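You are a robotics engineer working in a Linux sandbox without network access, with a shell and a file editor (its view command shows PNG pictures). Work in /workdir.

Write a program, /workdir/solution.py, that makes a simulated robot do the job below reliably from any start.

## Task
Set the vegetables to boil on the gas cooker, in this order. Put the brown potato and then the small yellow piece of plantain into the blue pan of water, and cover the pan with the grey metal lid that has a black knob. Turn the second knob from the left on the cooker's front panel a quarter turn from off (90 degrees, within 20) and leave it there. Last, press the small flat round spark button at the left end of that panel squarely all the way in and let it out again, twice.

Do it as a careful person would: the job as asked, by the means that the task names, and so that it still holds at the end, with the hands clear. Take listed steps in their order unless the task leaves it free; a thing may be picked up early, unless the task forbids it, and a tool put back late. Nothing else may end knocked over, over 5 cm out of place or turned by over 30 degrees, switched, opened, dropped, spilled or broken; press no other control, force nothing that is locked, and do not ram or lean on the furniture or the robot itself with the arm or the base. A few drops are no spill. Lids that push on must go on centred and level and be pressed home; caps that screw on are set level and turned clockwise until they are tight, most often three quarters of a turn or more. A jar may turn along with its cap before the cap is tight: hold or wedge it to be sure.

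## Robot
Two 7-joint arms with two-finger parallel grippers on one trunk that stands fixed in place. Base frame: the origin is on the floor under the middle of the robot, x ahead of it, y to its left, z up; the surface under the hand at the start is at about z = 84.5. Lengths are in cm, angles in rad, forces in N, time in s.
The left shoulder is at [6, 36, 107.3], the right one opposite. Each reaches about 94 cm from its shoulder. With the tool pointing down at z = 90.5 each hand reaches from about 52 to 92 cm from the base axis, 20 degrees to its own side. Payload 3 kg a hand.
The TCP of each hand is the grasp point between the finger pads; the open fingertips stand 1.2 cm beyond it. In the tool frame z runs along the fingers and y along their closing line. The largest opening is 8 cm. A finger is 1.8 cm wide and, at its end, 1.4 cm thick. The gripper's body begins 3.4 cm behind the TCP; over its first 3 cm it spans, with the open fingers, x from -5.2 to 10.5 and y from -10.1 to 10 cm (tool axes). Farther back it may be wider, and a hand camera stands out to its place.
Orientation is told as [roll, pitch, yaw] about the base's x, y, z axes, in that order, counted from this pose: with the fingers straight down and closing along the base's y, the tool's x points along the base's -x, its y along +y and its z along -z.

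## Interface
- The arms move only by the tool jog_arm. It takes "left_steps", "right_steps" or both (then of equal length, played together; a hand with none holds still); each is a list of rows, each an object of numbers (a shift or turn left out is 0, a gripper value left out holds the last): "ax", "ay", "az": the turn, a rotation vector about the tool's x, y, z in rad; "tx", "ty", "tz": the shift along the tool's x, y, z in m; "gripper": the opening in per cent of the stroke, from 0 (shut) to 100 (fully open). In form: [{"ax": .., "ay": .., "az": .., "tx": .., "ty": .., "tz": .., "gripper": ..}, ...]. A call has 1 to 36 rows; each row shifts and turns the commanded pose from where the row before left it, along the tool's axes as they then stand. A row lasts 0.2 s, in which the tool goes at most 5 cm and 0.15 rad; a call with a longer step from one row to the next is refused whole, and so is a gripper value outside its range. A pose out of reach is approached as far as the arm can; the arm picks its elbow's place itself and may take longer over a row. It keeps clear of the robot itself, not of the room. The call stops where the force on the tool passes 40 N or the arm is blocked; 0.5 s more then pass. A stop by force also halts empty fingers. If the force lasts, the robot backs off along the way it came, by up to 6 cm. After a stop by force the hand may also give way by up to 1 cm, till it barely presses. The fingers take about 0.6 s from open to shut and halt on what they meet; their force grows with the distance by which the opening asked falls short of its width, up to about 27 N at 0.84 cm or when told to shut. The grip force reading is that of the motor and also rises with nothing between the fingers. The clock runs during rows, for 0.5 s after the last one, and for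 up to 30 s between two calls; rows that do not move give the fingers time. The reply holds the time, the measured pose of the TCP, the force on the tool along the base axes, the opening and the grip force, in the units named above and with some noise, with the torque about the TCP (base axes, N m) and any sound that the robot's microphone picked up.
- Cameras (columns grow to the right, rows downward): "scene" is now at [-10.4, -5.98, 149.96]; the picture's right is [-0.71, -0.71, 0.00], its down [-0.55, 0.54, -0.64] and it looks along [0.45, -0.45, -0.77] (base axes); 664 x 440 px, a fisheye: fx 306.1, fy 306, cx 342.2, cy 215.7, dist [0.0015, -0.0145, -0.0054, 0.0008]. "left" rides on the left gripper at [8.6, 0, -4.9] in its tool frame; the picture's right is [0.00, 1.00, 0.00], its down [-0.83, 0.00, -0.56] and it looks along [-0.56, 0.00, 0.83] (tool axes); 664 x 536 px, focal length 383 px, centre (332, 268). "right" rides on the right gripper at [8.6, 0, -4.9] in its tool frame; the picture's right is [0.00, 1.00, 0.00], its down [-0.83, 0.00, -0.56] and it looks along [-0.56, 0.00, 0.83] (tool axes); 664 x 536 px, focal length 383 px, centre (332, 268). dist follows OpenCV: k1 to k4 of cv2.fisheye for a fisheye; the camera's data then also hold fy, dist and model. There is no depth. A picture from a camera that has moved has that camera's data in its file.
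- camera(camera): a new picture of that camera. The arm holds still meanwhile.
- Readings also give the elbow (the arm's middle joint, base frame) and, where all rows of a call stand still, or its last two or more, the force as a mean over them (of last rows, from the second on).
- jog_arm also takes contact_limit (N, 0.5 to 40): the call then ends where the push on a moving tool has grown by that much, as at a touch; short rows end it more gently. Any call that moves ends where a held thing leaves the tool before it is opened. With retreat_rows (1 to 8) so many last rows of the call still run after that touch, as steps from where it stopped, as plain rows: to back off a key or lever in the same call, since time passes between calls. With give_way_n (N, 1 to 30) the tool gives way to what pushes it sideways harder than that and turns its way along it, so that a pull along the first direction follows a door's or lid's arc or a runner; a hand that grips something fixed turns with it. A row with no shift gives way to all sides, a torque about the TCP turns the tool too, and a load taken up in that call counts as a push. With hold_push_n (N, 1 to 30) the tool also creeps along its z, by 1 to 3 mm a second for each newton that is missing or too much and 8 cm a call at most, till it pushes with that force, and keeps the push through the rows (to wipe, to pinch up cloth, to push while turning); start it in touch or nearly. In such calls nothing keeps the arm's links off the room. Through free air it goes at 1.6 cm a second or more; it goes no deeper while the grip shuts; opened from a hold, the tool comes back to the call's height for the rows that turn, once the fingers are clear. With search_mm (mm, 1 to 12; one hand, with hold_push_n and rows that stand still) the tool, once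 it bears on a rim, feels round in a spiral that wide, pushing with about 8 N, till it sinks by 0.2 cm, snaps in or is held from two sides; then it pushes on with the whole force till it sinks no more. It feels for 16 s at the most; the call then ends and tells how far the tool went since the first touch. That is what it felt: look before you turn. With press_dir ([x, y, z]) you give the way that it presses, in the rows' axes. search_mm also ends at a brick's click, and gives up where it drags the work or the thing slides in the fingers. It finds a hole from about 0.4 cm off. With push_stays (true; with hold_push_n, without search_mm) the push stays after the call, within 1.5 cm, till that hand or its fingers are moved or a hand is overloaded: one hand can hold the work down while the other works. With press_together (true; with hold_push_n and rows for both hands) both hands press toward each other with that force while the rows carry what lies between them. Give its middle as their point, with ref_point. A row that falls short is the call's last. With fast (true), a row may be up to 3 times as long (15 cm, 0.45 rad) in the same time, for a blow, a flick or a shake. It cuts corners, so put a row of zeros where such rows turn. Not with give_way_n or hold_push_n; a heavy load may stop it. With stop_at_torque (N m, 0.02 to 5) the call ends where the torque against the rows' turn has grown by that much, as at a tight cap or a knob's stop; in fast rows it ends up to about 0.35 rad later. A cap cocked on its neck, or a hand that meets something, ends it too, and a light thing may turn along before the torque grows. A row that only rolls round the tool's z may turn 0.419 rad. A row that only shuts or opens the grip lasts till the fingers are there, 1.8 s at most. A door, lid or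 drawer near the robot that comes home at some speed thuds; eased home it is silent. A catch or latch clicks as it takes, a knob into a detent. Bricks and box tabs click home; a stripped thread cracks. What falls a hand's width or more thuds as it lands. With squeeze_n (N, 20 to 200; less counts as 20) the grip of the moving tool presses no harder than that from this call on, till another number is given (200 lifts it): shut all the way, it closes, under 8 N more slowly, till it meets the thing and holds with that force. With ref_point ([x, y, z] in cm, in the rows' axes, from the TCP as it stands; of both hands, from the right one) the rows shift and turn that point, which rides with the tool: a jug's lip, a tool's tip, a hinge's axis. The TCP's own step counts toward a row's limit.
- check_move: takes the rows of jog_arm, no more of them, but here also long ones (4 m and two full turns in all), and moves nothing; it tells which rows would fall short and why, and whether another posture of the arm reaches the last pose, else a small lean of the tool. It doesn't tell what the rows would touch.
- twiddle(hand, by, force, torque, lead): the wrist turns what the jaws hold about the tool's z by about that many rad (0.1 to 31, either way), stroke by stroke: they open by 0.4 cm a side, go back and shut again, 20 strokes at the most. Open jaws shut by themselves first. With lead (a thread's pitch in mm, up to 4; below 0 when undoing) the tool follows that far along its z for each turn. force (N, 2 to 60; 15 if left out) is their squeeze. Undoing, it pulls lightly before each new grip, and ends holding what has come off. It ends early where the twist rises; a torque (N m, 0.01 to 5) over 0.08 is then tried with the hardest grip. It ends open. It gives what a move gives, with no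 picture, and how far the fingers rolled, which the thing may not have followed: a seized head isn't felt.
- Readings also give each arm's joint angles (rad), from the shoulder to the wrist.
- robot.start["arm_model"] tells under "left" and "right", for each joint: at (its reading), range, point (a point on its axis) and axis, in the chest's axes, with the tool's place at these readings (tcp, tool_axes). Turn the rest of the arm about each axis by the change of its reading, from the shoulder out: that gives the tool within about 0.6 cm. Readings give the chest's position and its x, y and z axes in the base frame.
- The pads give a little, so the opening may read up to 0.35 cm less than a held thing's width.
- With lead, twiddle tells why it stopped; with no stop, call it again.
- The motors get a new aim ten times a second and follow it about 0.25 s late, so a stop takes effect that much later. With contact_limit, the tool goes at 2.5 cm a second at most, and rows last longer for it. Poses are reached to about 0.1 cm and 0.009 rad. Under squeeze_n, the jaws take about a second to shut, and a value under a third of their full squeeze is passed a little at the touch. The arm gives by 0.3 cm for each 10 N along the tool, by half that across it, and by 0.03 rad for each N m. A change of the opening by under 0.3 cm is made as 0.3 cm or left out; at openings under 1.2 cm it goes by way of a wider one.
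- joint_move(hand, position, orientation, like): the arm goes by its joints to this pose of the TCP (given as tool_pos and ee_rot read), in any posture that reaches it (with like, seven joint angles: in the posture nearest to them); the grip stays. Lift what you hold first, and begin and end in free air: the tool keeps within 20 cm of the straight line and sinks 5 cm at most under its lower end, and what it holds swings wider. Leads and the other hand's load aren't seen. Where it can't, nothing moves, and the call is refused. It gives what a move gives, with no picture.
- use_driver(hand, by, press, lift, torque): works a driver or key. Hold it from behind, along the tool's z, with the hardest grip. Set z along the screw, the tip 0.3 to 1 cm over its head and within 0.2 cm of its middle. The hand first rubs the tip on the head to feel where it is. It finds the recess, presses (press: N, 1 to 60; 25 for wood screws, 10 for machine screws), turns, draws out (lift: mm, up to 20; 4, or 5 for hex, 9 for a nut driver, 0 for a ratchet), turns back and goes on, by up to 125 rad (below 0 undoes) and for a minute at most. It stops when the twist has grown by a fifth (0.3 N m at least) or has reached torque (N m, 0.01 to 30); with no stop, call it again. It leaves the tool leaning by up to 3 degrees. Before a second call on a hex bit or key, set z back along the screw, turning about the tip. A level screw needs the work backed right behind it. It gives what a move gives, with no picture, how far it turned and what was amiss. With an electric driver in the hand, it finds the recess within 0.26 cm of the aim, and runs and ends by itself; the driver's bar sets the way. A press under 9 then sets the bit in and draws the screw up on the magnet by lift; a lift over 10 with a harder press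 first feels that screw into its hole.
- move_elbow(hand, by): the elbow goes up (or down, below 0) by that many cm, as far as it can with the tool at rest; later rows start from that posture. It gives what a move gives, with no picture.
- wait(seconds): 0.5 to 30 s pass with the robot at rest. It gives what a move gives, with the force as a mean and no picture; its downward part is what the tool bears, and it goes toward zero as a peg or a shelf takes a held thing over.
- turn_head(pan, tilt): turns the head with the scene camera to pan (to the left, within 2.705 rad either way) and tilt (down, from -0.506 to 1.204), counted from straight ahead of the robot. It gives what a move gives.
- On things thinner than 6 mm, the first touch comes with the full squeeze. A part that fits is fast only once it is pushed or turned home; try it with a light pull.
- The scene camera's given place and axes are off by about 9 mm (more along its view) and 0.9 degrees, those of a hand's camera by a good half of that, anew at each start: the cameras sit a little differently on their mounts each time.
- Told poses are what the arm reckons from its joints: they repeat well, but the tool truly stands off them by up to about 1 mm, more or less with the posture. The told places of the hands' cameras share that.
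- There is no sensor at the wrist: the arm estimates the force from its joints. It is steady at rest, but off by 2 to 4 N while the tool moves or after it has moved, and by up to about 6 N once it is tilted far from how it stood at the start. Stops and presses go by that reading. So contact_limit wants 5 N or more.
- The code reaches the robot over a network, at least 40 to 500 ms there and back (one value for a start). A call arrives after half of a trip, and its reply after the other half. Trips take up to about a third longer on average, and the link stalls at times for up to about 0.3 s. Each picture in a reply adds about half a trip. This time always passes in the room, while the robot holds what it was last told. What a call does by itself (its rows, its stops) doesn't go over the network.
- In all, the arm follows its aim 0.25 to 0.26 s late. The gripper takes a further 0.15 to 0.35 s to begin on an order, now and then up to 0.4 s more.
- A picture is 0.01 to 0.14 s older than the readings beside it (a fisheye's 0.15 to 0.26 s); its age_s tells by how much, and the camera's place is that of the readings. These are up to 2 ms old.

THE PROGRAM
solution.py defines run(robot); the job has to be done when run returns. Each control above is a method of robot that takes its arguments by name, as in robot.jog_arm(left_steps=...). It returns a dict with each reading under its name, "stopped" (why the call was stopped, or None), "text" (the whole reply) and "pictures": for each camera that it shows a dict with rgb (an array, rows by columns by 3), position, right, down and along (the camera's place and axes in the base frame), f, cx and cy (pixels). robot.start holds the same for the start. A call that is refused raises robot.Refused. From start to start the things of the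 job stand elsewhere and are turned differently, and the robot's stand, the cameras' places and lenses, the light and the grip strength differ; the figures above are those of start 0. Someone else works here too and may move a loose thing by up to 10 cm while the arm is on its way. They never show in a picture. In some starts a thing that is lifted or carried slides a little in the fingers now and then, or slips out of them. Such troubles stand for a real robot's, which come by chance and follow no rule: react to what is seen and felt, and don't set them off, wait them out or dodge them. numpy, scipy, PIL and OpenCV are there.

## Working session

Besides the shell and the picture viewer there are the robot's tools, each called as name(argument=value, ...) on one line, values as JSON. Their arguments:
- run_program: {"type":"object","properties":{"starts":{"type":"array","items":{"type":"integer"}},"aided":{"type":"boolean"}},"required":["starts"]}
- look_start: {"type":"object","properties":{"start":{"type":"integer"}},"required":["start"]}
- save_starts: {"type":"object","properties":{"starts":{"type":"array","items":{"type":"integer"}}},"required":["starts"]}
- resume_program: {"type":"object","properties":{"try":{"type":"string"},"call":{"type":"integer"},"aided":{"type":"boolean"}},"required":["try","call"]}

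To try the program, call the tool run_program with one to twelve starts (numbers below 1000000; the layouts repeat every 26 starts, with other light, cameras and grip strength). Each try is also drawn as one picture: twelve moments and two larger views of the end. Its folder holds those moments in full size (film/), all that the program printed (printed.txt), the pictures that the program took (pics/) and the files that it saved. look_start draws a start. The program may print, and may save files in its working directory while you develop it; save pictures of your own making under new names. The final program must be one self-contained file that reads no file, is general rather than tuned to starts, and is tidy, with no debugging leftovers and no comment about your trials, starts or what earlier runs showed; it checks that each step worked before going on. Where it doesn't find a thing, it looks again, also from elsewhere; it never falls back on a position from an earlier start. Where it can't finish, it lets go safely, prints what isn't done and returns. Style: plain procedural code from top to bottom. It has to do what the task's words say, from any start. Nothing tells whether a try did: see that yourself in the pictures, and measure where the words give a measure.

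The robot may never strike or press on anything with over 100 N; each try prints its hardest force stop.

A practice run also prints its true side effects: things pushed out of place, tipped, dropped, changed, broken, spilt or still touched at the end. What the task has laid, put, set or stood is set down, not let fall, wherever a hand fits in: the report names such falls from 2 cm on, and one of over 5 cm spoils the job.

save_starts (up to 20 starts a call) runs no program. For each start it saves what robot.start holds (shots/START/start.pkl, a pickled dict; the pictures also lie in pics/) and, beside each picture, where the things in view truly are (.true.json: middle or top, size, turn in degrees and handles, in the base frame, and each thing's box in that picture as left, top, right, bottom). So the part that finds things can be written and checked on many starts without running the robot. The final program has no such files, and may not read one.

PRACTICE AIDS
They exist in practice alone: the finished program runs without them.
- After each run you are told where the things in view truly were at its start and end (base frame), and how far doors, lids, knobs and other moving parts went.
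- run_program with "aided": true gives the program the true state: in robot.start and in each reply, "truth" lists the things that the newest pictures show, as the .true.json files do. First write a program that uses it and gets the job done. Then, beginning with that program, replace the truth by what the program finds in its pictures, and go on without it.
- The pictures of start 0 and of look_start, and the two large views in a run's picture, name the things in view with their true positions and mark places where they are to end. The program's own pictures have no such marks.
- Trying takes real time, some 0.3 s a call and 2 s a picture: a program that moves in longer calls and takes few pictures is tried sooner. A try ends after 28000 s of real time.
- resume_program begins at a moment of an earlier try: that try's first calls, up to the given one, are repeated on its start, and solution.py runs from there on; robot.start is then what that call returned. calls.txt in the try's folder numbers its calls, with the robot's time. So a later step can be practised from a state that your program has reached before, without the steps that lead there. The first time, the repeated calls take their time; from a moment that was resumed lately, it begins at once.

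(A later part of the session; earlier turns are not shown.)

```bash
cd /workdir/dev/src; wc -l *.py; cat a_kin.py b_plan.py
```

```text
  182 a_kin.py
  179 b_plan.py
  107 c_move.py
  159 e_ways.py
   45 f_truth.py
  321 g_job.py
   82 x_exp3.py
   53 z_debug.py
 1128 total
"""Potato and plantain into the pan, lid on, gas knob a quarter turn, spark button twice.

Lengths are in cm and angles in rad. A pose is a pair (position, axes) in the base frame.
The cooker's frame has its origin on the floor under the second knob: u runs into the
cooker, v to its left and z up.
"""
import itertools

import cv2
import numpy as np
from scipy.ndimage import gaussian_filter, gaussian_filter1d, map_coordinates
from scipy.optimize import least_squares
from scipy.sparse.csgraph import dijkstra
from scipy.spatial.distance import cdist
from scipy.spatial.transform import Rotation


# ---------------------------------------------------------------- geometry

UP = np.array([0.0, 0.0, 1.0])
TOOL_DOWN = np.diag([-1.0, 1.0, -1.0])


def unit(v):
    return v / (np.linalg.norm(v, axis=-1, keepdims=True) + 1e-12)


def dot(a, b):
    return (a * b).sum(-1)


def turn(vector):
    return Rotation.from_rotvec(vector).as_matrix()


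def turn_between(axes, goal):
    """The rotation vector that takes these axes to the goal, in the base frame."""
    return Rotation.from_matrix(goal @ np.swapaxes(axes, -1, -2)).as_rotvec()


def heading(angle):
    return np.stack([np.cos(angle), np.sin(angle), np.zeros_like(angle)], -1)


def apart(a, b):
    """Level distance between two points."""
    return np.hypot(a[0] - b[0], a[1] - b[1])


def at_height(point, z):
    return np.array([point[0], point[1], z])


def between(start, goal, step, step_turn):
    """Poses along the straight way from one pose to another, the first left out."""
    rotation = turn_between(start[1], goal[1])
    count = int(max(np.linalg.norm(goal[0] - start[0]) / step, np.linalg.norm(rotation) / step_turn)) + 1
    return [(start[0] + (goal[0] - start[0]) * i / count, turn(rotation * i / count) @ start[1])
            for i in range(1, count + 1)]


def subdivided(poses, step, step_turn):
    return [p for start, goal in zip(poses, poses[1:]) for p in between(start, goal, step, step_turn)]


def to_base(world, points):
    return world["origin"] + np.asarray(points, float) @ world["axes"].T


def to_cooker(world, points):
    return (points - world["origin"]) @ world["axes"]


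# ---------------------------------------------------------------- the arms

HANDS = ("left", "right")
OTHER = {"left": "right", "right": "left"}
MIRROR = {"right": np.array([1.0, 1.0, 1.0]), "left": np.array([1.0, -1.0, 1.0])}
SHOULDER = np.array([6.0, -36.0, 107.3])      # the right one; the left arm is its mirror image
UPPER_ARM, FOREARM, ELBOW_OFFSET, WRIST_OFFSET, HAND_LENGTH = 31.6, 38.4, 8.25, 8.8, 20.7
SENSE = np.array([1, 1, 1, -1, 1, -1, 1])
LOW = np.array([-2.862, -1.728, -2.862, 0.45, -2.862, -0.576, -3.648])
HIGH = np.array([2.862, 1.728, 2.862, 3.037, 2.862, 3.124, 2.077])
OPEN = 8.0

# Balls that cover an arm: link (7 is the tool), middle in that link's axes, radius.
BALLS = np.array([
    (0, 0, 0, -19, 6.3), (0, 0, 0, -12, 6.3), (0, 0, -3, -6, 6.3), (0, 0, -7, 0, 6.3),
    (1, 0, 0, 0, 6.3), (1, 0, 0, 7, 6.3), (1, 0, -6, 3, 6.3), (1, 0, -12, 0, 6.3), (1, 0, -18, 0, 6.3),
    (2, 0, 0, -8, 6.2), (2, 4, 3, -4, 6.0), (2, 8.25, 7, 0, 5.8),
    (3, 0, 0, 0, 5.8), (3, 0, 0, 7, 5.8), (3, -4, 4, 3, 6.0), (3, -8.25, 9, 0, 6.2),
    (4, 0, 0, -24, 6.0), (4, 0, 3.5, -19, 5.2), (4, 0, 7, -14.5, 4.3), (4, 0, 8.5, -10, 4.1),
    (4, 0, 8.5, -5.5, 4.5), (4, 0, 8.2, 0, 5.4),
    (5, 0, 0, 0, 5.3), (5, 4.4, 0, 0, 5.3), (5, 8.8, 3.5, 0, 5.3), (5, 8.8, -2, 0, 5.0),
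    (7, 0, 0, -13.5, 5.0), (7, 0, -6.3, -12.3, 3.0),
    *[(7, 0, y, z, 3.1) for y in (-7.7, -3.8, 0, 3.8, 7.7) for z in (-6.3, -8.5)],
    (7, 9.2, 0, -6.1, 2.2), (7, 5.5, 0, -8.5, 2.0), (7, -3.6, 0, -6.3, 2.4)])
LINK, RADII = BALLS[:, 0].astype(int), BALLS[:, 4]
MOVING = LINK >= 2
OWN_PAIRS = np.argwhere((LINK[:, None] <= 1) & (LINK >= 5) | (LINK[:, None] <= 3) & (LINK == 7)).T


def link_frames(hand, q):
    """Origins (n, 8, 3) and axes (n, 8, 3, 3) of the seven links and the tool."""
    angles = np.atleast_2d(q) * SENSE + [0, 0, 0, 0, 0, np.pi, np.pi / 4]
    chain = ((0, 0, 0), (0, 0, -1), (0, UPPER_ARM, 1), (ELBOW_OFFSET, 0, 1),
             (-ELBOW_OFFSET, FOREARM, -1), (0, 0, 1), (WRIST_OFFSET, 0, 1))
    x, y, z = (np.tile(axis, (len(angles), 1)) for axis in np.eye(3))
    origin = np.tile(SHOULDER, (len(angles), 1))
    origins, axes = [], []
    for (a, d, twist), angle in zip(chain, angles.T):
        if twist:
            y, z = twist * z, -twist * y
        origin = origin + a * x + d * z
        c, s = np.cos(angle)[:, None], np.sin(angle)[:, None]
        x, y = c * x + s * y, c * y - s * x
        origins.append(origin)
        axes.append(np.stack([x, y, z], -1))
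    origins.append(origin + HAND_LENGTH * z)
    axes.append(np.stack([(y - x) / np.sqrt(2), -(x + y) / np.sqrt(2) * MIRROR[hand][1], z], -1))
    return np.stack(origins, 1) * MIRROR[hand], np.stack(axes, 1) * MIRROR[hand][:, None]


def joint_margin(q):
    return np.minimum(q - LOW, HIGH - q).min(-1)


def postures(hand, pose):
    """Joint readings (n, 7) that reach a tool pose, for readings all over the last joint's range."""
    rolls = np.linspace(LOW[6], HIGH[6], 100)
    tx, ty, tz = (pose[1] * MIRROR[hand][:, None] * MIRROR[hand]).T
    x6 = -np.cos(rolls)[:, None] * tx + np.sin(rolls)[:, None] * ty
    span = pose[0] * MIRROR[hand] - HAND_LENGTH * tz - WRIST_OFFSET * x6 - SHOULDER
    upper, fore = np.hypot(UPPER_ARM, ELBOW_OFFSET), np.hypot(FOREARM, ELBOW_OFFSET)
    found = []
    with np.errstate(invalid="ignore", divide="ignore"):
        q4 = (np.arctan(ELBOW_OFFSET / UPPER_ARM) + np.arctan(ELBOW_OFFSET / FOREARM)
              + np.arccos((dot(span, span) - upper ** 2 - fore ** 2) / (2 * upper * fore)))
        c4, s4 = np.cos(q4)[:, None], -np.sin(q4)[:, None]
        across = UPPER_ARM * s4 + ELBOW_OFFSET * (c4 - 1)
        along = UPPER_ARM * c4 - ELBOW_OFFSET * s4 + FOREARM
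        a, b = dot(span, x6), -span @ tz
        for branch in (1, -1):
            wrist = np.arctan2(a, b) + branch * np.arccos(along[:, 0] / np.hypot(a, b))
            c6, s6 = np.cos(wrist)[:, None], np.sin(wrist)[:, None]
            x5, y4 = c6 * x6 + s6 * tz, s6 * x6 - c6 * tz
            x4 = (span - along * y4) / across
            q5 = np.arctan2(-dot(x5, np.cross(x4, y4)), dot(x5, x4))
            q6 = (np.pi + 2 - wrist) % (2 * np.pi) - 2
            x3, z3 = c4 * x4 - s4 * y4, s4 * x4 + c4 * y4
            for flip in (1, -1):
                q1, q2 = np.arctan2(flip * z3[:, 1], flip * z3[:, 0]), flip * np.arccos(z3[:, 2])
                x2 = np.stack([np.cos(q2) * np.cos(q1), np.cos(q2) * np.sin(q1), -np.sin(q2)], -1)
                q3 = np.arctan2(x3[:, 1] * np.cos(q1) - x3[:, 0] * np.sin(q1), dot(x3, x2))
                found.append(np.stack([q1, q2, q3, q4, q5, q6, rolls], -1))
        found = np.concatenate(found)
        return found[joint_margin(found) > 0.08]


def follow(hand, q, poses):
    """Joint readings (poses, n, 7) as arms in n postures jog through close poses, and their worst misses."""
    track, miss = [], np.zeros(len(q))
    for position, goal in poses:
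        for _ in range(2):
            origins, axes = link_frames(hand, q)
            spin = axes[:, :7, :, 2] * SENSE[:, None] * MIRROR[hand][1]
            rates = np.concatenate([np.cross(spin, origins[:, 7:] - origins[:, :7]) / 100, spin], 2)
            error = np.c_[(position - origins[:, 7]) / 100, turn_between(axes[:, 7], goal)]
            normal = np.swapaxes(rates, 1, 2) @ rates + 1e-5 * np.eye(6)
            q = q + (rates @ np.linalg.solve(normal, error[..., None]))[..., 0]
        miss = np.maximum(miss, 100 * np.linalg.norm(error[:, :3], axis=1))
        track.append(q)
    return np.array(track), miss


def arm_balls(hand, q):
    """Middles (n, balls, 3) of the balls that cover an arm, and the tool's positions and axes."""
    origins, axes = link_frames(hand, q)
    local = BALLS[:, 1:4] * np.where(LINK[:, None] == 7, MIRROR[hand], 1)
    return origins[:, LINK] + np.einsum("nbij,bj->nbi", axes[:, LINK], local), origins[:, 7], axes[:, 7]


# ---------------------------------------------------------------- the room

COUNTER_TOP, GRATE_TOP = 88.5, 87.6

# The fitted kitchen round the cooker, as boxes: from and to in u, v and z.
FURNITURE = np.array([
    (0.5, 70, -29.5, 19.5, 0, 85.5),          # cooker
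    (7, 53, -29, 18, 0, GRATE_TOP),           # pan supports
    (53, 70, -29.5, 19.5, 0, 102),            # cooker's back
    (-2, 1, -27, 10.5, 78, 82.3),             # knobs
    (-5.1, 1, -28, 18, 70.8, 73.5),           # oven handle
    (-2, 70, 26.5, 250, 0, COUNTER_TOP),      # left counter
    (46, 60, 32, 47, 0, 97),                  # soap tub
    (42, 70, 58, 250, 0, 122),                # taps
    (-2, 70, 115, 250, 0, 115),               # things beyond the sink
    (-250, 0, -250, -40, 0, COUNTER_TOP),     # right counter
    (0, 70, -250, -46, 0, COUNTER_TOP),
    (-250, 70, -250, -58, 0, 122),            # things on the right counter
    (60, 90, -250, 250, 0, 250),              # wall
    (23, 70, -250, 250, 136, 250),            # wall cupboards
    (-14, 30, 105, 250, 136, 250),
    (-250, 70, -250, -42, 150, 250)], float)

# The wall cupboards' open doors, as upright slabs: both ends in u and v, half thickness, from and to in z.
DOORS = np.array([(28.4, -9.8, 8, 18.5, 2.5, 136, 250), (24, 25, -11, 39, 2.5, 136, 250),
                  (22, 66, -10, 78, 2.5, 136, 250)], float)

# The robot's platform, mast and head as boxes and the feet of its arms as slabs, in the base frame.
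TRUNK = np.array([(-21, 15, -49, 49, 0, 74), (-21, -13, -4, 4, 74, 150), (-24, -2, -14, 14, 142, 170)], float)
FEET = np.array([(-1, y, front, y, radius, 74, top) for y in (-36, 36)
                 for front, radius, top in ((3.8, 9.7, 77), (5, 8, 82), (6, 6.3, 88))])


def box_distance(points, boxes):
    nearest = np.full(points.shape[:-1], np.inf)
    for box in boxes:
        x, y, z = (np.maximum(box[2 * i] - points[..., i], points[..., i] - box[2 * i + 1]) for i in range(3))
        outside = np.sqrt(np.maximum(x, 0) ** 2 + np.maximum(y, 0) ** 2 + np.maximum(z, 0) ** 2)
        nearest = np.minimum(nearest, outside + np.minimum(np.maximum(np.maximum(x, y), z), 0))
    return nearest


def slab_distance(points, slabs):
    nearest = np.full(points.shape[:-1], np.inf)
    for u0, v0, u1, v1, radius, bottom, top in slabs:
        u, v, du, dv = points[..., 0] - u0, points[..., 1] - v0, u1 - u0, v1 - v0
        share = np.clip((u * du + v * dv) / (du * du + dv * dv + 1e-9), 0, 1)
        side = np.hypot(u - share * du, v - share * dv) - radius
        rise = np.maximum(bottom - points[..., 2], points[..., 2] - top)
        outside = np.hypot(np.maximum(side, 0), np.maximum(rise, 0))
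        nearest = np.minimum(nearest, outside + np.minimum(np.maximum(side, rise), 0))
    return nearest


def loose_slabs(world, ignore):
    """The loose things where they were last seen, as upright slabs in the cooker's frame."""
    slabs = []
    for name, thing in world["things"].items():
        if name in ignore:
            continue
        u, v, z = to_cooker(world, thing["place"])
        for radius, top in SHAPES[name]:
            slabs.append((u, v, u, v, radius, 0, z + top))
        if name == "pan":
            tip = to_cooker(world, thing["place"] + HANDLE_REACH * thing["handle"])
            slabs.append((u, v, tip[0], tip[1], 1.5, z - 2.3, z))
    return slabs


def clearance(world, hand, q, opening=OPEN, load=0.0, ignore=()):
    """The room that an arm has in each posture. The hand's counts threefold, as its shape is well known.

    With no opening the fingers are left out; load is the radius of a thing between them.
    """
    balls, position, axes = arm_balls(hand, q)
    extra = [(0, 0, 0, load)] if load else []
    if opening is not None:
        extra += [(0, side * (opening / 2 + y), z, radius) for side in (-1, 1)
                  for y, z, radius in ((0.7, 0.2, 1.1), (1.3, -2.0, 1.4))]
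    extra = np.array(extra).reshape(-1, 4)
    points = np.concatenate([balls[:, MOVING], position[:, None] + extra[:, :3] @ np.swapaxes(axes, 1, 2)], 1)
    radii = np.r_[RADII[MOVING], extra[:, 3]]
    weights = np.r_[np.where(LINK[MOVING] == 7, 3, 1), np.full(len(extra), 3)]
    local = to_cooker(world, points)
    room = np.minimum(box_distance(local, FURNITURE), slab_distance(local, loose_slabs(world, ignore)))
    fixed = np.minimum.reduce([slab_distance(local, DOORS), box_distance(points, TRUNK), slab_distance(points, FEET)])
    if "other arm" not in ignore:
        other = arm_balls(OTHER[hand], joints(world, OTHER[hand]))[0][0]
        gaps = (cdist(points.reshape(-1, 3), other) - RADII).min(1)
        fixed = np.minimum(fixed, gaps.reshape(fixed.shape) - 1)
    first, second = OWN_PAIRS
    own = np.linalg.norm(balls[:, first] - balls[:, second], axis=-1) - RADII[first] - RADII[second]
    return np.minimum(np.minimum((room - radii) * weights, fixed - radii).min(1), own.min(1))


# ---------------------------------------------------------------- planning

def strain(room, margin):
    """The cost of passing near obstacles and joint limits; infinite where too near."""
    cost = 0.25 * np.maximum(5 - room, 0) ** 2 + 40 * np.maximum(0.35 - margin, 0) ** 2
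    return np.where((room > 0.8) & (margin > 0.08), cost, np.inf)


def track_strain(world, hand, q, poses, **fit):
    """For arms that stand in the first pose in n postures: the cost of jogging through the others."""
    track, miss = follow(hand, q, poses[:1] + subdivided(poses, 2.0, 0.12))
    jump = np.abs(np.diff(track, axis=0)).max((0, 2), initial=0)
    margin = joint_margin(track).min(0)
    cost = np.full(len(q), np.inf)
    good = (miss < 0.5) & (jump < 0.45) & (margin > 0.08)
    if good.any():
        room = clearance(world, hand, track[:, good].reshape(-1, 7), **fit).reshape(len(track), -1).min(0)
        cost[good] = strain(room, margin[good]) + 10 * np.maximum(jump[good] - 0.2, 0)
    return cost


def best_posture(world, hand, poses, **fit):
    """The cost of the best posture in the first pose from which the others can be jogged, and that posture."""
    choices = [postures(hand, pose) for pose in (poses[-1], poses[len(poses) // 2], poses[0])]
    if min(map(len, choices)) == 0:
        return np.inf, None
    for q in choices:
        cost = strain(clearance(world, hand, q, **fit), joint_margin(q))
        if np.isinf(cost).all():
            return np.inf, None
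    q = q[np.isfinite(cost)]
    q = q[::len(q) // 24 + 1]
    cost = track_strain(world, hand, q, poses, **fit) + 0.4 * np.linalg.norm(q - joints(world, hand), axis=1)
    return cost.min(), q[cost.argmin()]


def ranked_ways(world, ways, **fit):
    """The workable ones of some ways, best first. A way has a hand, poses and a cost; it gains a posture."""
    found = []
    for way in sorted(ways, key=lambda way: way["cost"]):
        if found and (way["cost"] + 1.0 > found[0]["total"] or len(found) >= 20):
            break
        cost, q = best_posture(world, way["hand"], way["poses"], **fit)
        if np.isfinite(cost):
            found = sorted(found + [dict(way, total=way["cost"] + cost, q=q)], key=lambda way: way["total"])
    return found


def route(world, hand, goal, **fit):
    """Postures that lead to the goal with free straight joint moves between them, or None."""
    ends = np.array([joints(world, hand), goal])
    end_room = clearance(world, hand, ends, **fit)

    def free(a, b, wanted):
        q = np.linspace(a, b, int(np.abs(a - b).sum() / 0.05) + 2)
        needed = np.minimum(wanted, (end_room - 0.4 + 4 * cdist(q, ends)).min(1))
        return all((clearance(world, hand, q[part], **fit) > needed[part]).all()
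                   for part in (slice(None, None, 6), slice(None)))

    if free(*ends, 4.0):
        return [goal]
    for count, spread, wanted in ((200, 0.35, 4.0), (400, 0.6, 3.5), (600, 1.0, 2.5), (600, 0.5, 1.5)):
        share = np.clip(world["random"].uniform(-0.3, 1.3, (count, 1)), 0, 1)
        noise = world["random"].normal(size=(count, 7)) * world["random"].uniform(0.1, 1, (count, 1))
        nodes = np.clip(ends[0] + share * (goal - ends[0]) + spread * noise, LOW + 0.2, HIGH - 0.2)
        nodes = np.vstack([ends, nodes[clearance(world, hand, nodes, **fit) > wanted + 1]])
        lengths, passed = cdist(nodes, nodes) ** 1.2 + 0.3, set()
        for _ in range(200):
            distance, before = dijkstra(lengths, indices=0, return_predecessors=True)
            if np.isinf(distance[1]):
                break
            path = [1]
            while path[0]:
                path.insert(0, before[path[0]])
            for a, b in zip(path, path[1:]):
                if (a, b) not in passed and not free(nodes[a], nodes[b], wanted):
                    lengths[a, b] = lengths[b, a] = 0
                    break
                passed.add((a, b))
            else:
                return list(nodes[path[1:]])
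    return None
```

```bash
cd /workdir/dev/src; cat c_move.py e_ways.py
```

```text
# ---------------------------------------------------------------- moving

def note(world, reply):
    world["readings"] = reply
    return reply


def joints(world, hand):
    return np.array(world["readings"][hand + "_joint angles"])


def tool_pose(world, hand):
    axes = Rotation.from_euler("xyz", world["readings"][hand + "_ee_rot"]).as_matrix() @ TOOL_DOWN
    return np.array(world["readings"][hand + "_tool_pos"]), axes


def finger_gap(world, hand):
    return world["readings"][hand + "_gripper_width"]


def shifted(pose, shift):
    return pose[0] + shift, pose[1]


def backed(pose, distance):
    return shifted(pose, -distance * pose[1][:, 2])


def jog(world, hand, poses, step=3.0, step_turn=0.12, **options):
    """Takes the tool through poses in straight lines; tells why it was stopped, or None."""
    path = [tool_pose(world, hand)]
    path += subdivided(path + list(poses), step, step_turn)
    rows = [dict(zip(("tx", "ty", "tz", "ax", "ay", "az"),
                     np.r_[(b[0] - a[0]) @ a[1] / 100, turn_between(a[1], b[1]) @ a[1]].tolist()))
            for a, b in zip(path, path[1:])]
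    for first in range(0, len(rows), 36):
        reply = note(world, world["robot"].jog_arm(**{hand + "_steps": rows[first:first + 36]}, **options))
        if reply["stopped"]:
            return reply["stopped"]
    return None


def set_fingers(world, hand, opening, **options):
    rows = [{"gripper": float(np.clip(100 * opening / OPEN, 0, 100))}]
    note(world, world["robot"].jog_arm(**{hand + "_steps": rows}, **options))
    return finger_gap(world, hand)


def travel(world, hand, goal, **fit):
    """Takes an arm to a posture by short joint moves; tells whether it arrived."""
    path = route(world, hand, goal, **fit)
    for node in path or ():
        start = joints(world, hand)
        for q in np.linspace(start, node, int(np.abs(node - start).max() / 0.7) + 2)[1:]:
            origins, axes = link_frames(hand, q)
            orientation = Rotation.from_matrix(axes[0, 7] @ TOOL_DOWN).as_euler("xyz")
            try:
                reply = note(world, world["robot"].joint_move(
                    hand=hand, position=origins[0, 7].tolist(), orientation=orientation.tolist(), like=q.tolist()))
            except world["robot"].Refused:
                return False
            if reply["stopped"]:
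                return False
    return path is not None


def can_jog(world, hand, poses, **fit):
    """The cost of jogging through poses from where the arm stands."""
    return track_strain(world, hand, joints(world, hand)[None], [tool_pose(world, hand)] + list(poses), **fit)[0]


def park(world, hand):
    """Folds an arm away from the work and the furniture."""
    q = np.array([(swing, lean, 0, fold, 0, wrist, -0.8) for swing in np.linspace(-2.4, 1.2, 19)
                  for lean, fold, wrist in ((-0.5, 2.6, 1.3), (-0.9, 2.7, 1.4), (-0.9, 2.7, 0.8))])
    work = np.array([(-30, 50, -30, 50, 0, 130)])
    away = box_distance(to_cooker(world, arm_balls(hand, q)[0][:, MOVING]), work) - RADII[MOVING]
    room = clearance(world, hand, q)
    cost = 0.6 * np.linalg.norm(q - joints(world, hand), axis=1) - 0.3 * np.minimum(away, 12).mean(1) * 3
    cost += strain(room - 2, joint_margin(q))
    for goal in q[np.argsort(cost)[:min(4, np.isfinite(cost).sum())]]:
        if travel(world, hand, goal):
            world["parked"].add(hand)
            return True
    return False


def reach(world, ways, **fit):
    """Brings a hand to the first pose of the best way, able to jog through the rest; gives that way, or None."""
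    ways = [dict(way, cost=way["cost"] + (way["hand"] in world["parked"])) for way in ways]
    alone = dict(fit, ignore=(*fit.get("ignore", ()), "other arm"))
    passing = dict(fit, ignore=(), opening=OPEN if fit.get("opening") is None else fit["opening"])
    for way in ranked_ways(world, ways, **alone)[:4]:
        hand, poses = way["hand"], way["poses"]
        if OTHER[hand] not in world["parked"]:
            park(world, OTHER[hand])
        world["parked"].discard(hand)
        direct = max(can_jog(world, hand, poses, **fit), can_jog(world, hand, poses[:1], **passing))
        if way["cost"] + direct < way["total"] + 1.0:
            arrived = not jog(world, hand, poses[:1], step=4.0)
        else:
            arrived = travel(world, hand, way["q"], **passing)
        if arrived and np.isfinite(can_jog(world, hand, poses, **fit)):
            return way
    return None


# ---------------------------------------------------------------- ways to take and place things

# Radius and height over the thing's place of the upright cylinders that cover it.
SHAPES = {"potato": ((3.7, 2.9),), "plantain": ((1.9, 1.5),), "pan": ((6.9, 0.0),), "lid": ((8.3, -2.0), (1.6, 0.6))}
HANDLE_REACH, LID_RADIUS = 19.4, 8.3
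PAN_RIM = 96.1
PANEL_IN = np.array([0.976, 0.0, -0.22])
KNOB, BUTTON = np.array([0.0, 0.0, 79.8]), np.array([0.4, 15.3, 79.7])


def hand_axes(closing, pitch=0.0, roll=0.0):
    """Fingers down and closing along a heading, then leant about that line and across it."""
    return turn(UP * (closing - np.pi / 2)) @ TOOL_DOWN @ turn([0, pitch, 0]) @ turn([roll, 0, 0])


def bearing(hand, point):
    offset = point - SHOULDER * MIRROR[hand]
    return np.arctan2(offset[1], offset[0])


def leanings(hand, point, closing, pitches):
    """Tool axes that close along a heading and lean back toward the hand's shoulder, with their pitch."""
    side = np.sign(heading(bearing(hand, point)) @ hand_axes(closing)[:, 0])
    return [(hand_axes(closing, side * pitch), pitch) for pitch in np.radians(pitches)]


def viewing_pose(eye, target, down):
    """The tool pose that has its camera at the eye, aimed at the target, with the picture's down toward `down`."""
    along = unit(target - eye)
    right = unit(np.cross(down, along))
    axes = np.stack([right, np.cross(along, right), along], 1) @ CAMERA_AXES.T
    return eye - axes @ CAMERA_PLACE, axes


def top_views(world, target, hands):
    """Ways to see a place from three sides above it."""
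    ways = []
    for hand in hands:
        outward = bearing(hand, target)
        for back in (0, 4, 8, 12):
            for angle in outward + np.radians(range(0, 360, 45)):
                middle = viewing_pose(target + 19 * UP - back * heading(outward), target, -heading(angle))
                poses = [shifted(middle, 6 * heading(angle + t)) for t in np.radians([60, -60, 180])]
                ways.append(dict(hand=hand, poses=poses, cost=0.4 * back))
    return ways


def panel_views(world, target, hands):
    ways = []
    for hand in hands:
        for rise in np.radians([35, 45, 55]):
            for side in np.radians([0, -20, 20]):
                eye = target + 21 * world["axes"] @ (np.sin(rise) * UP - np.cos(rise) * heading(side))
                for down in (UP, -UP):
                    ways.append(dict(hand=hand, poses=[viewing_pose(eye, target, down)], cost=3 * rise + 3 * abs(side)))
    return ways


def vegetable_grips(world, name, hands):
    thing, ways = world["things"][name], []
    for hand in hands:
        outward = bearing(hand, thing["place"])
        middle, shorts = (thing["place"], (0.0, 0.7, 1.3)) if name == "potato" else (thing["place"] + 1.0 * UP, (0.0,))
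        if name == "potato" and thing["narrow"] is not None:
            turns = np.radians([0, -15, 15, -30, 30, -45, 45, -65, 65, 90])
            closings = [(thing["narrow"] + t + flip, 7 * t ** 2) for t in turns for flip in (0, np.pi)]
        else:
            closings = [(outward + t, 0.0) for t in np.radians(range(0, 360, 30))]
        for closing, cost in closings:
            for axes, pitch in leanings(hand, middle, closing, (0, 10, 20, 30, 38, 46, 54)):
                for short in shorts:
                    grip = backed((middle, axes), short)
                    lifted = shifted(grip, 6 * UP - 4 * np.sin(pitch) * heading(outward))
                    ways.append(dict(hand=hand, poses=[backed(grip, 9), grip, lifted],
                                     cost=cost + 4 * pitch ** 2 + 2 * pitch + 6 * short))
    return ways


def pan_drops(world, name, hands):
    """Ways to lower a vegetable into the pan, off its middle, till the hand is just over the rim."""
    rim, ways = world["things"]["pan"]["place"], []
    taken = [thing["place"] for thing in world["in pan"].values()]
    for hand in hands:
        for closing in np.radians(range(0, 360, 20)):
            for side in (-1, 1):
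                spot = rim + side * (2.0 if name == "potato" else 3.0) * heading(closing + np.pi / 2)
                crowding = sum(3 * max(5.0 - apart(spot, place), 0) for place in taken)
                for axes, pitch in leanings(hand, spot, closing, (0, 6, 12, 18, 24)):
                    low = (spot - (3.2 * np.cos(pitch) - 2.9 * np.sin(pitch)) * UP, axes)
                    ways.append(dict(hand=hand, poses=[(spot + 6.5 * UP, axes), low], cost=14 * pitch + crowding))
    return ways


def lid_slides(world):
    """Level shifts that bring the lid out from under the pan's handle, shortest first."""
    knob, pan = world["things"]["lid"]["place"], world["things"]["pan"]
    rim = pan["place"]
    tip = rim + HANDLE_REACH * pan["handle"]
    slides = np.array([np.zeros(3)] + [length * heading(angle) for length in (2, 3.5, 5, 6.5)
                                       for angle in np.radians(range(0, 360, 15))])
    body, handle = [(*rim[:2], *rim[:2], 6.9, 0, 200)], [(*rim[:2], *tip[:2], 1.6, 0, 200)]
    free = slab_distance(knob + slides, body + handle) > LID_RADIUS + 1.0
    away = slab_distance(knob + slides / 2, body) > min(LID_RADIUS + 1.0, slab_distance(knob, body))
    return slides[free & (away | ~slides.any(1))]


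def lid_ways(world, hands):
    knob, rim, ways = world["things"]["lid"]["place"], world["things"]["pan"]["place"], []
    for hand in hands:
        outward = heading(bearing(hand, knob))
        slide = min(lid_slides(world), key=lambda slide: np.linalg.norm(slide) + 1.5 * slide @ outward)
        for closing in np.radians(range(0, 360, 15)):
            for axes, pitch in leanings(hand, knob, closing, (0, 8, 16, 24, 32, 40)):
                grip = (knob + 0.3 * UP, axes)
                free = shifted(grip, 1.2 * UP + slide)
                high = (at_height(free[0], PAN_RIM + 6.5), axes)
                over = (at_height(rim, PAN_RIM + 6.5), axes)
                poses = [backed(grip, 8), grip, shifted(grip, 1.2 * UP), free, high, over,
                         shifted(over, -2.5 * UP), backed(over, 1.0)]
                ways.append(dict(hand=hand, poses=poses, cost=8 * pitch ** 2 + 3 * pitch))
    return ways


def panel_axes(world, roll, pitch=0.0, swing=0.0):
    """Fingers into the panel and closing level, rolled clockwise, then leant about and across the closing line."""
    inward, left = world["axes"] @ PANEL_IN, world["axes"][:, 1]
    square = np.stack([np.cross(left, inward), left, inward], 1)
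    return square @ turn([0, 0, roll]) @ turn([0, pitch, 0]) @ turn([swing, 0, 0])


def panel_leans(world):
    """Small turns that raise a hand at the panel or swing it sideways, with their angles."""
    inward, left = world["axes"] @ PANEL_IN, world["axes"][:, 1]
    return [(np.eye(3), 0.0)] + [(turn(lean * turn(inward * side) @ left), lean)
                                 for lean in np.radians([6, 11, 16, 22]) for side in np.radians([0, -45, 45, -90, 90])]


def knob_ways(world, hands, now, by):
    inward, ways = world["axes"] @ PANEL_IN, []
    for hand in hands:
        for lean, angle in panel_leans(world):
            middle = to_base(world, KNOB) - (1.5 + 1.0 * angle) * inward
            for flip in (0, np.pi):
                arc = [(middle, lean @ panel_axes(world, now + flip + share * by)) for share in (0, 0.5, 1)]
                ways.append(dict(hand=hand, poses=[backed(arc[0], 2.8), *arc, backed(arc[-1], 2.8)], cost=25 * angle ** 2 + 4 * angle))
    return ways


def button_ways(world, hands):
    inward, ways = world["axes"] @ PANEL_IN, []
    for hand in hands:
        for roll in np.radians(range(0, 360, 20)):
            for pitch in np.radians([0, -10, 10, -20, 20, -30, 30]):
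                axes = panel_axes(world, roll, pitch)
                touch = (to_base(world, BUTTON) - 1.2 * axes[:, 2], axes)
                ways.append(dict(hand=hand, poses=[shifted(touch, -3 * inward), shifted(touch, 0.4 * inward)], cost=30 * pitch ** 2 + 6 * abs(pitch)))
    return ways
```

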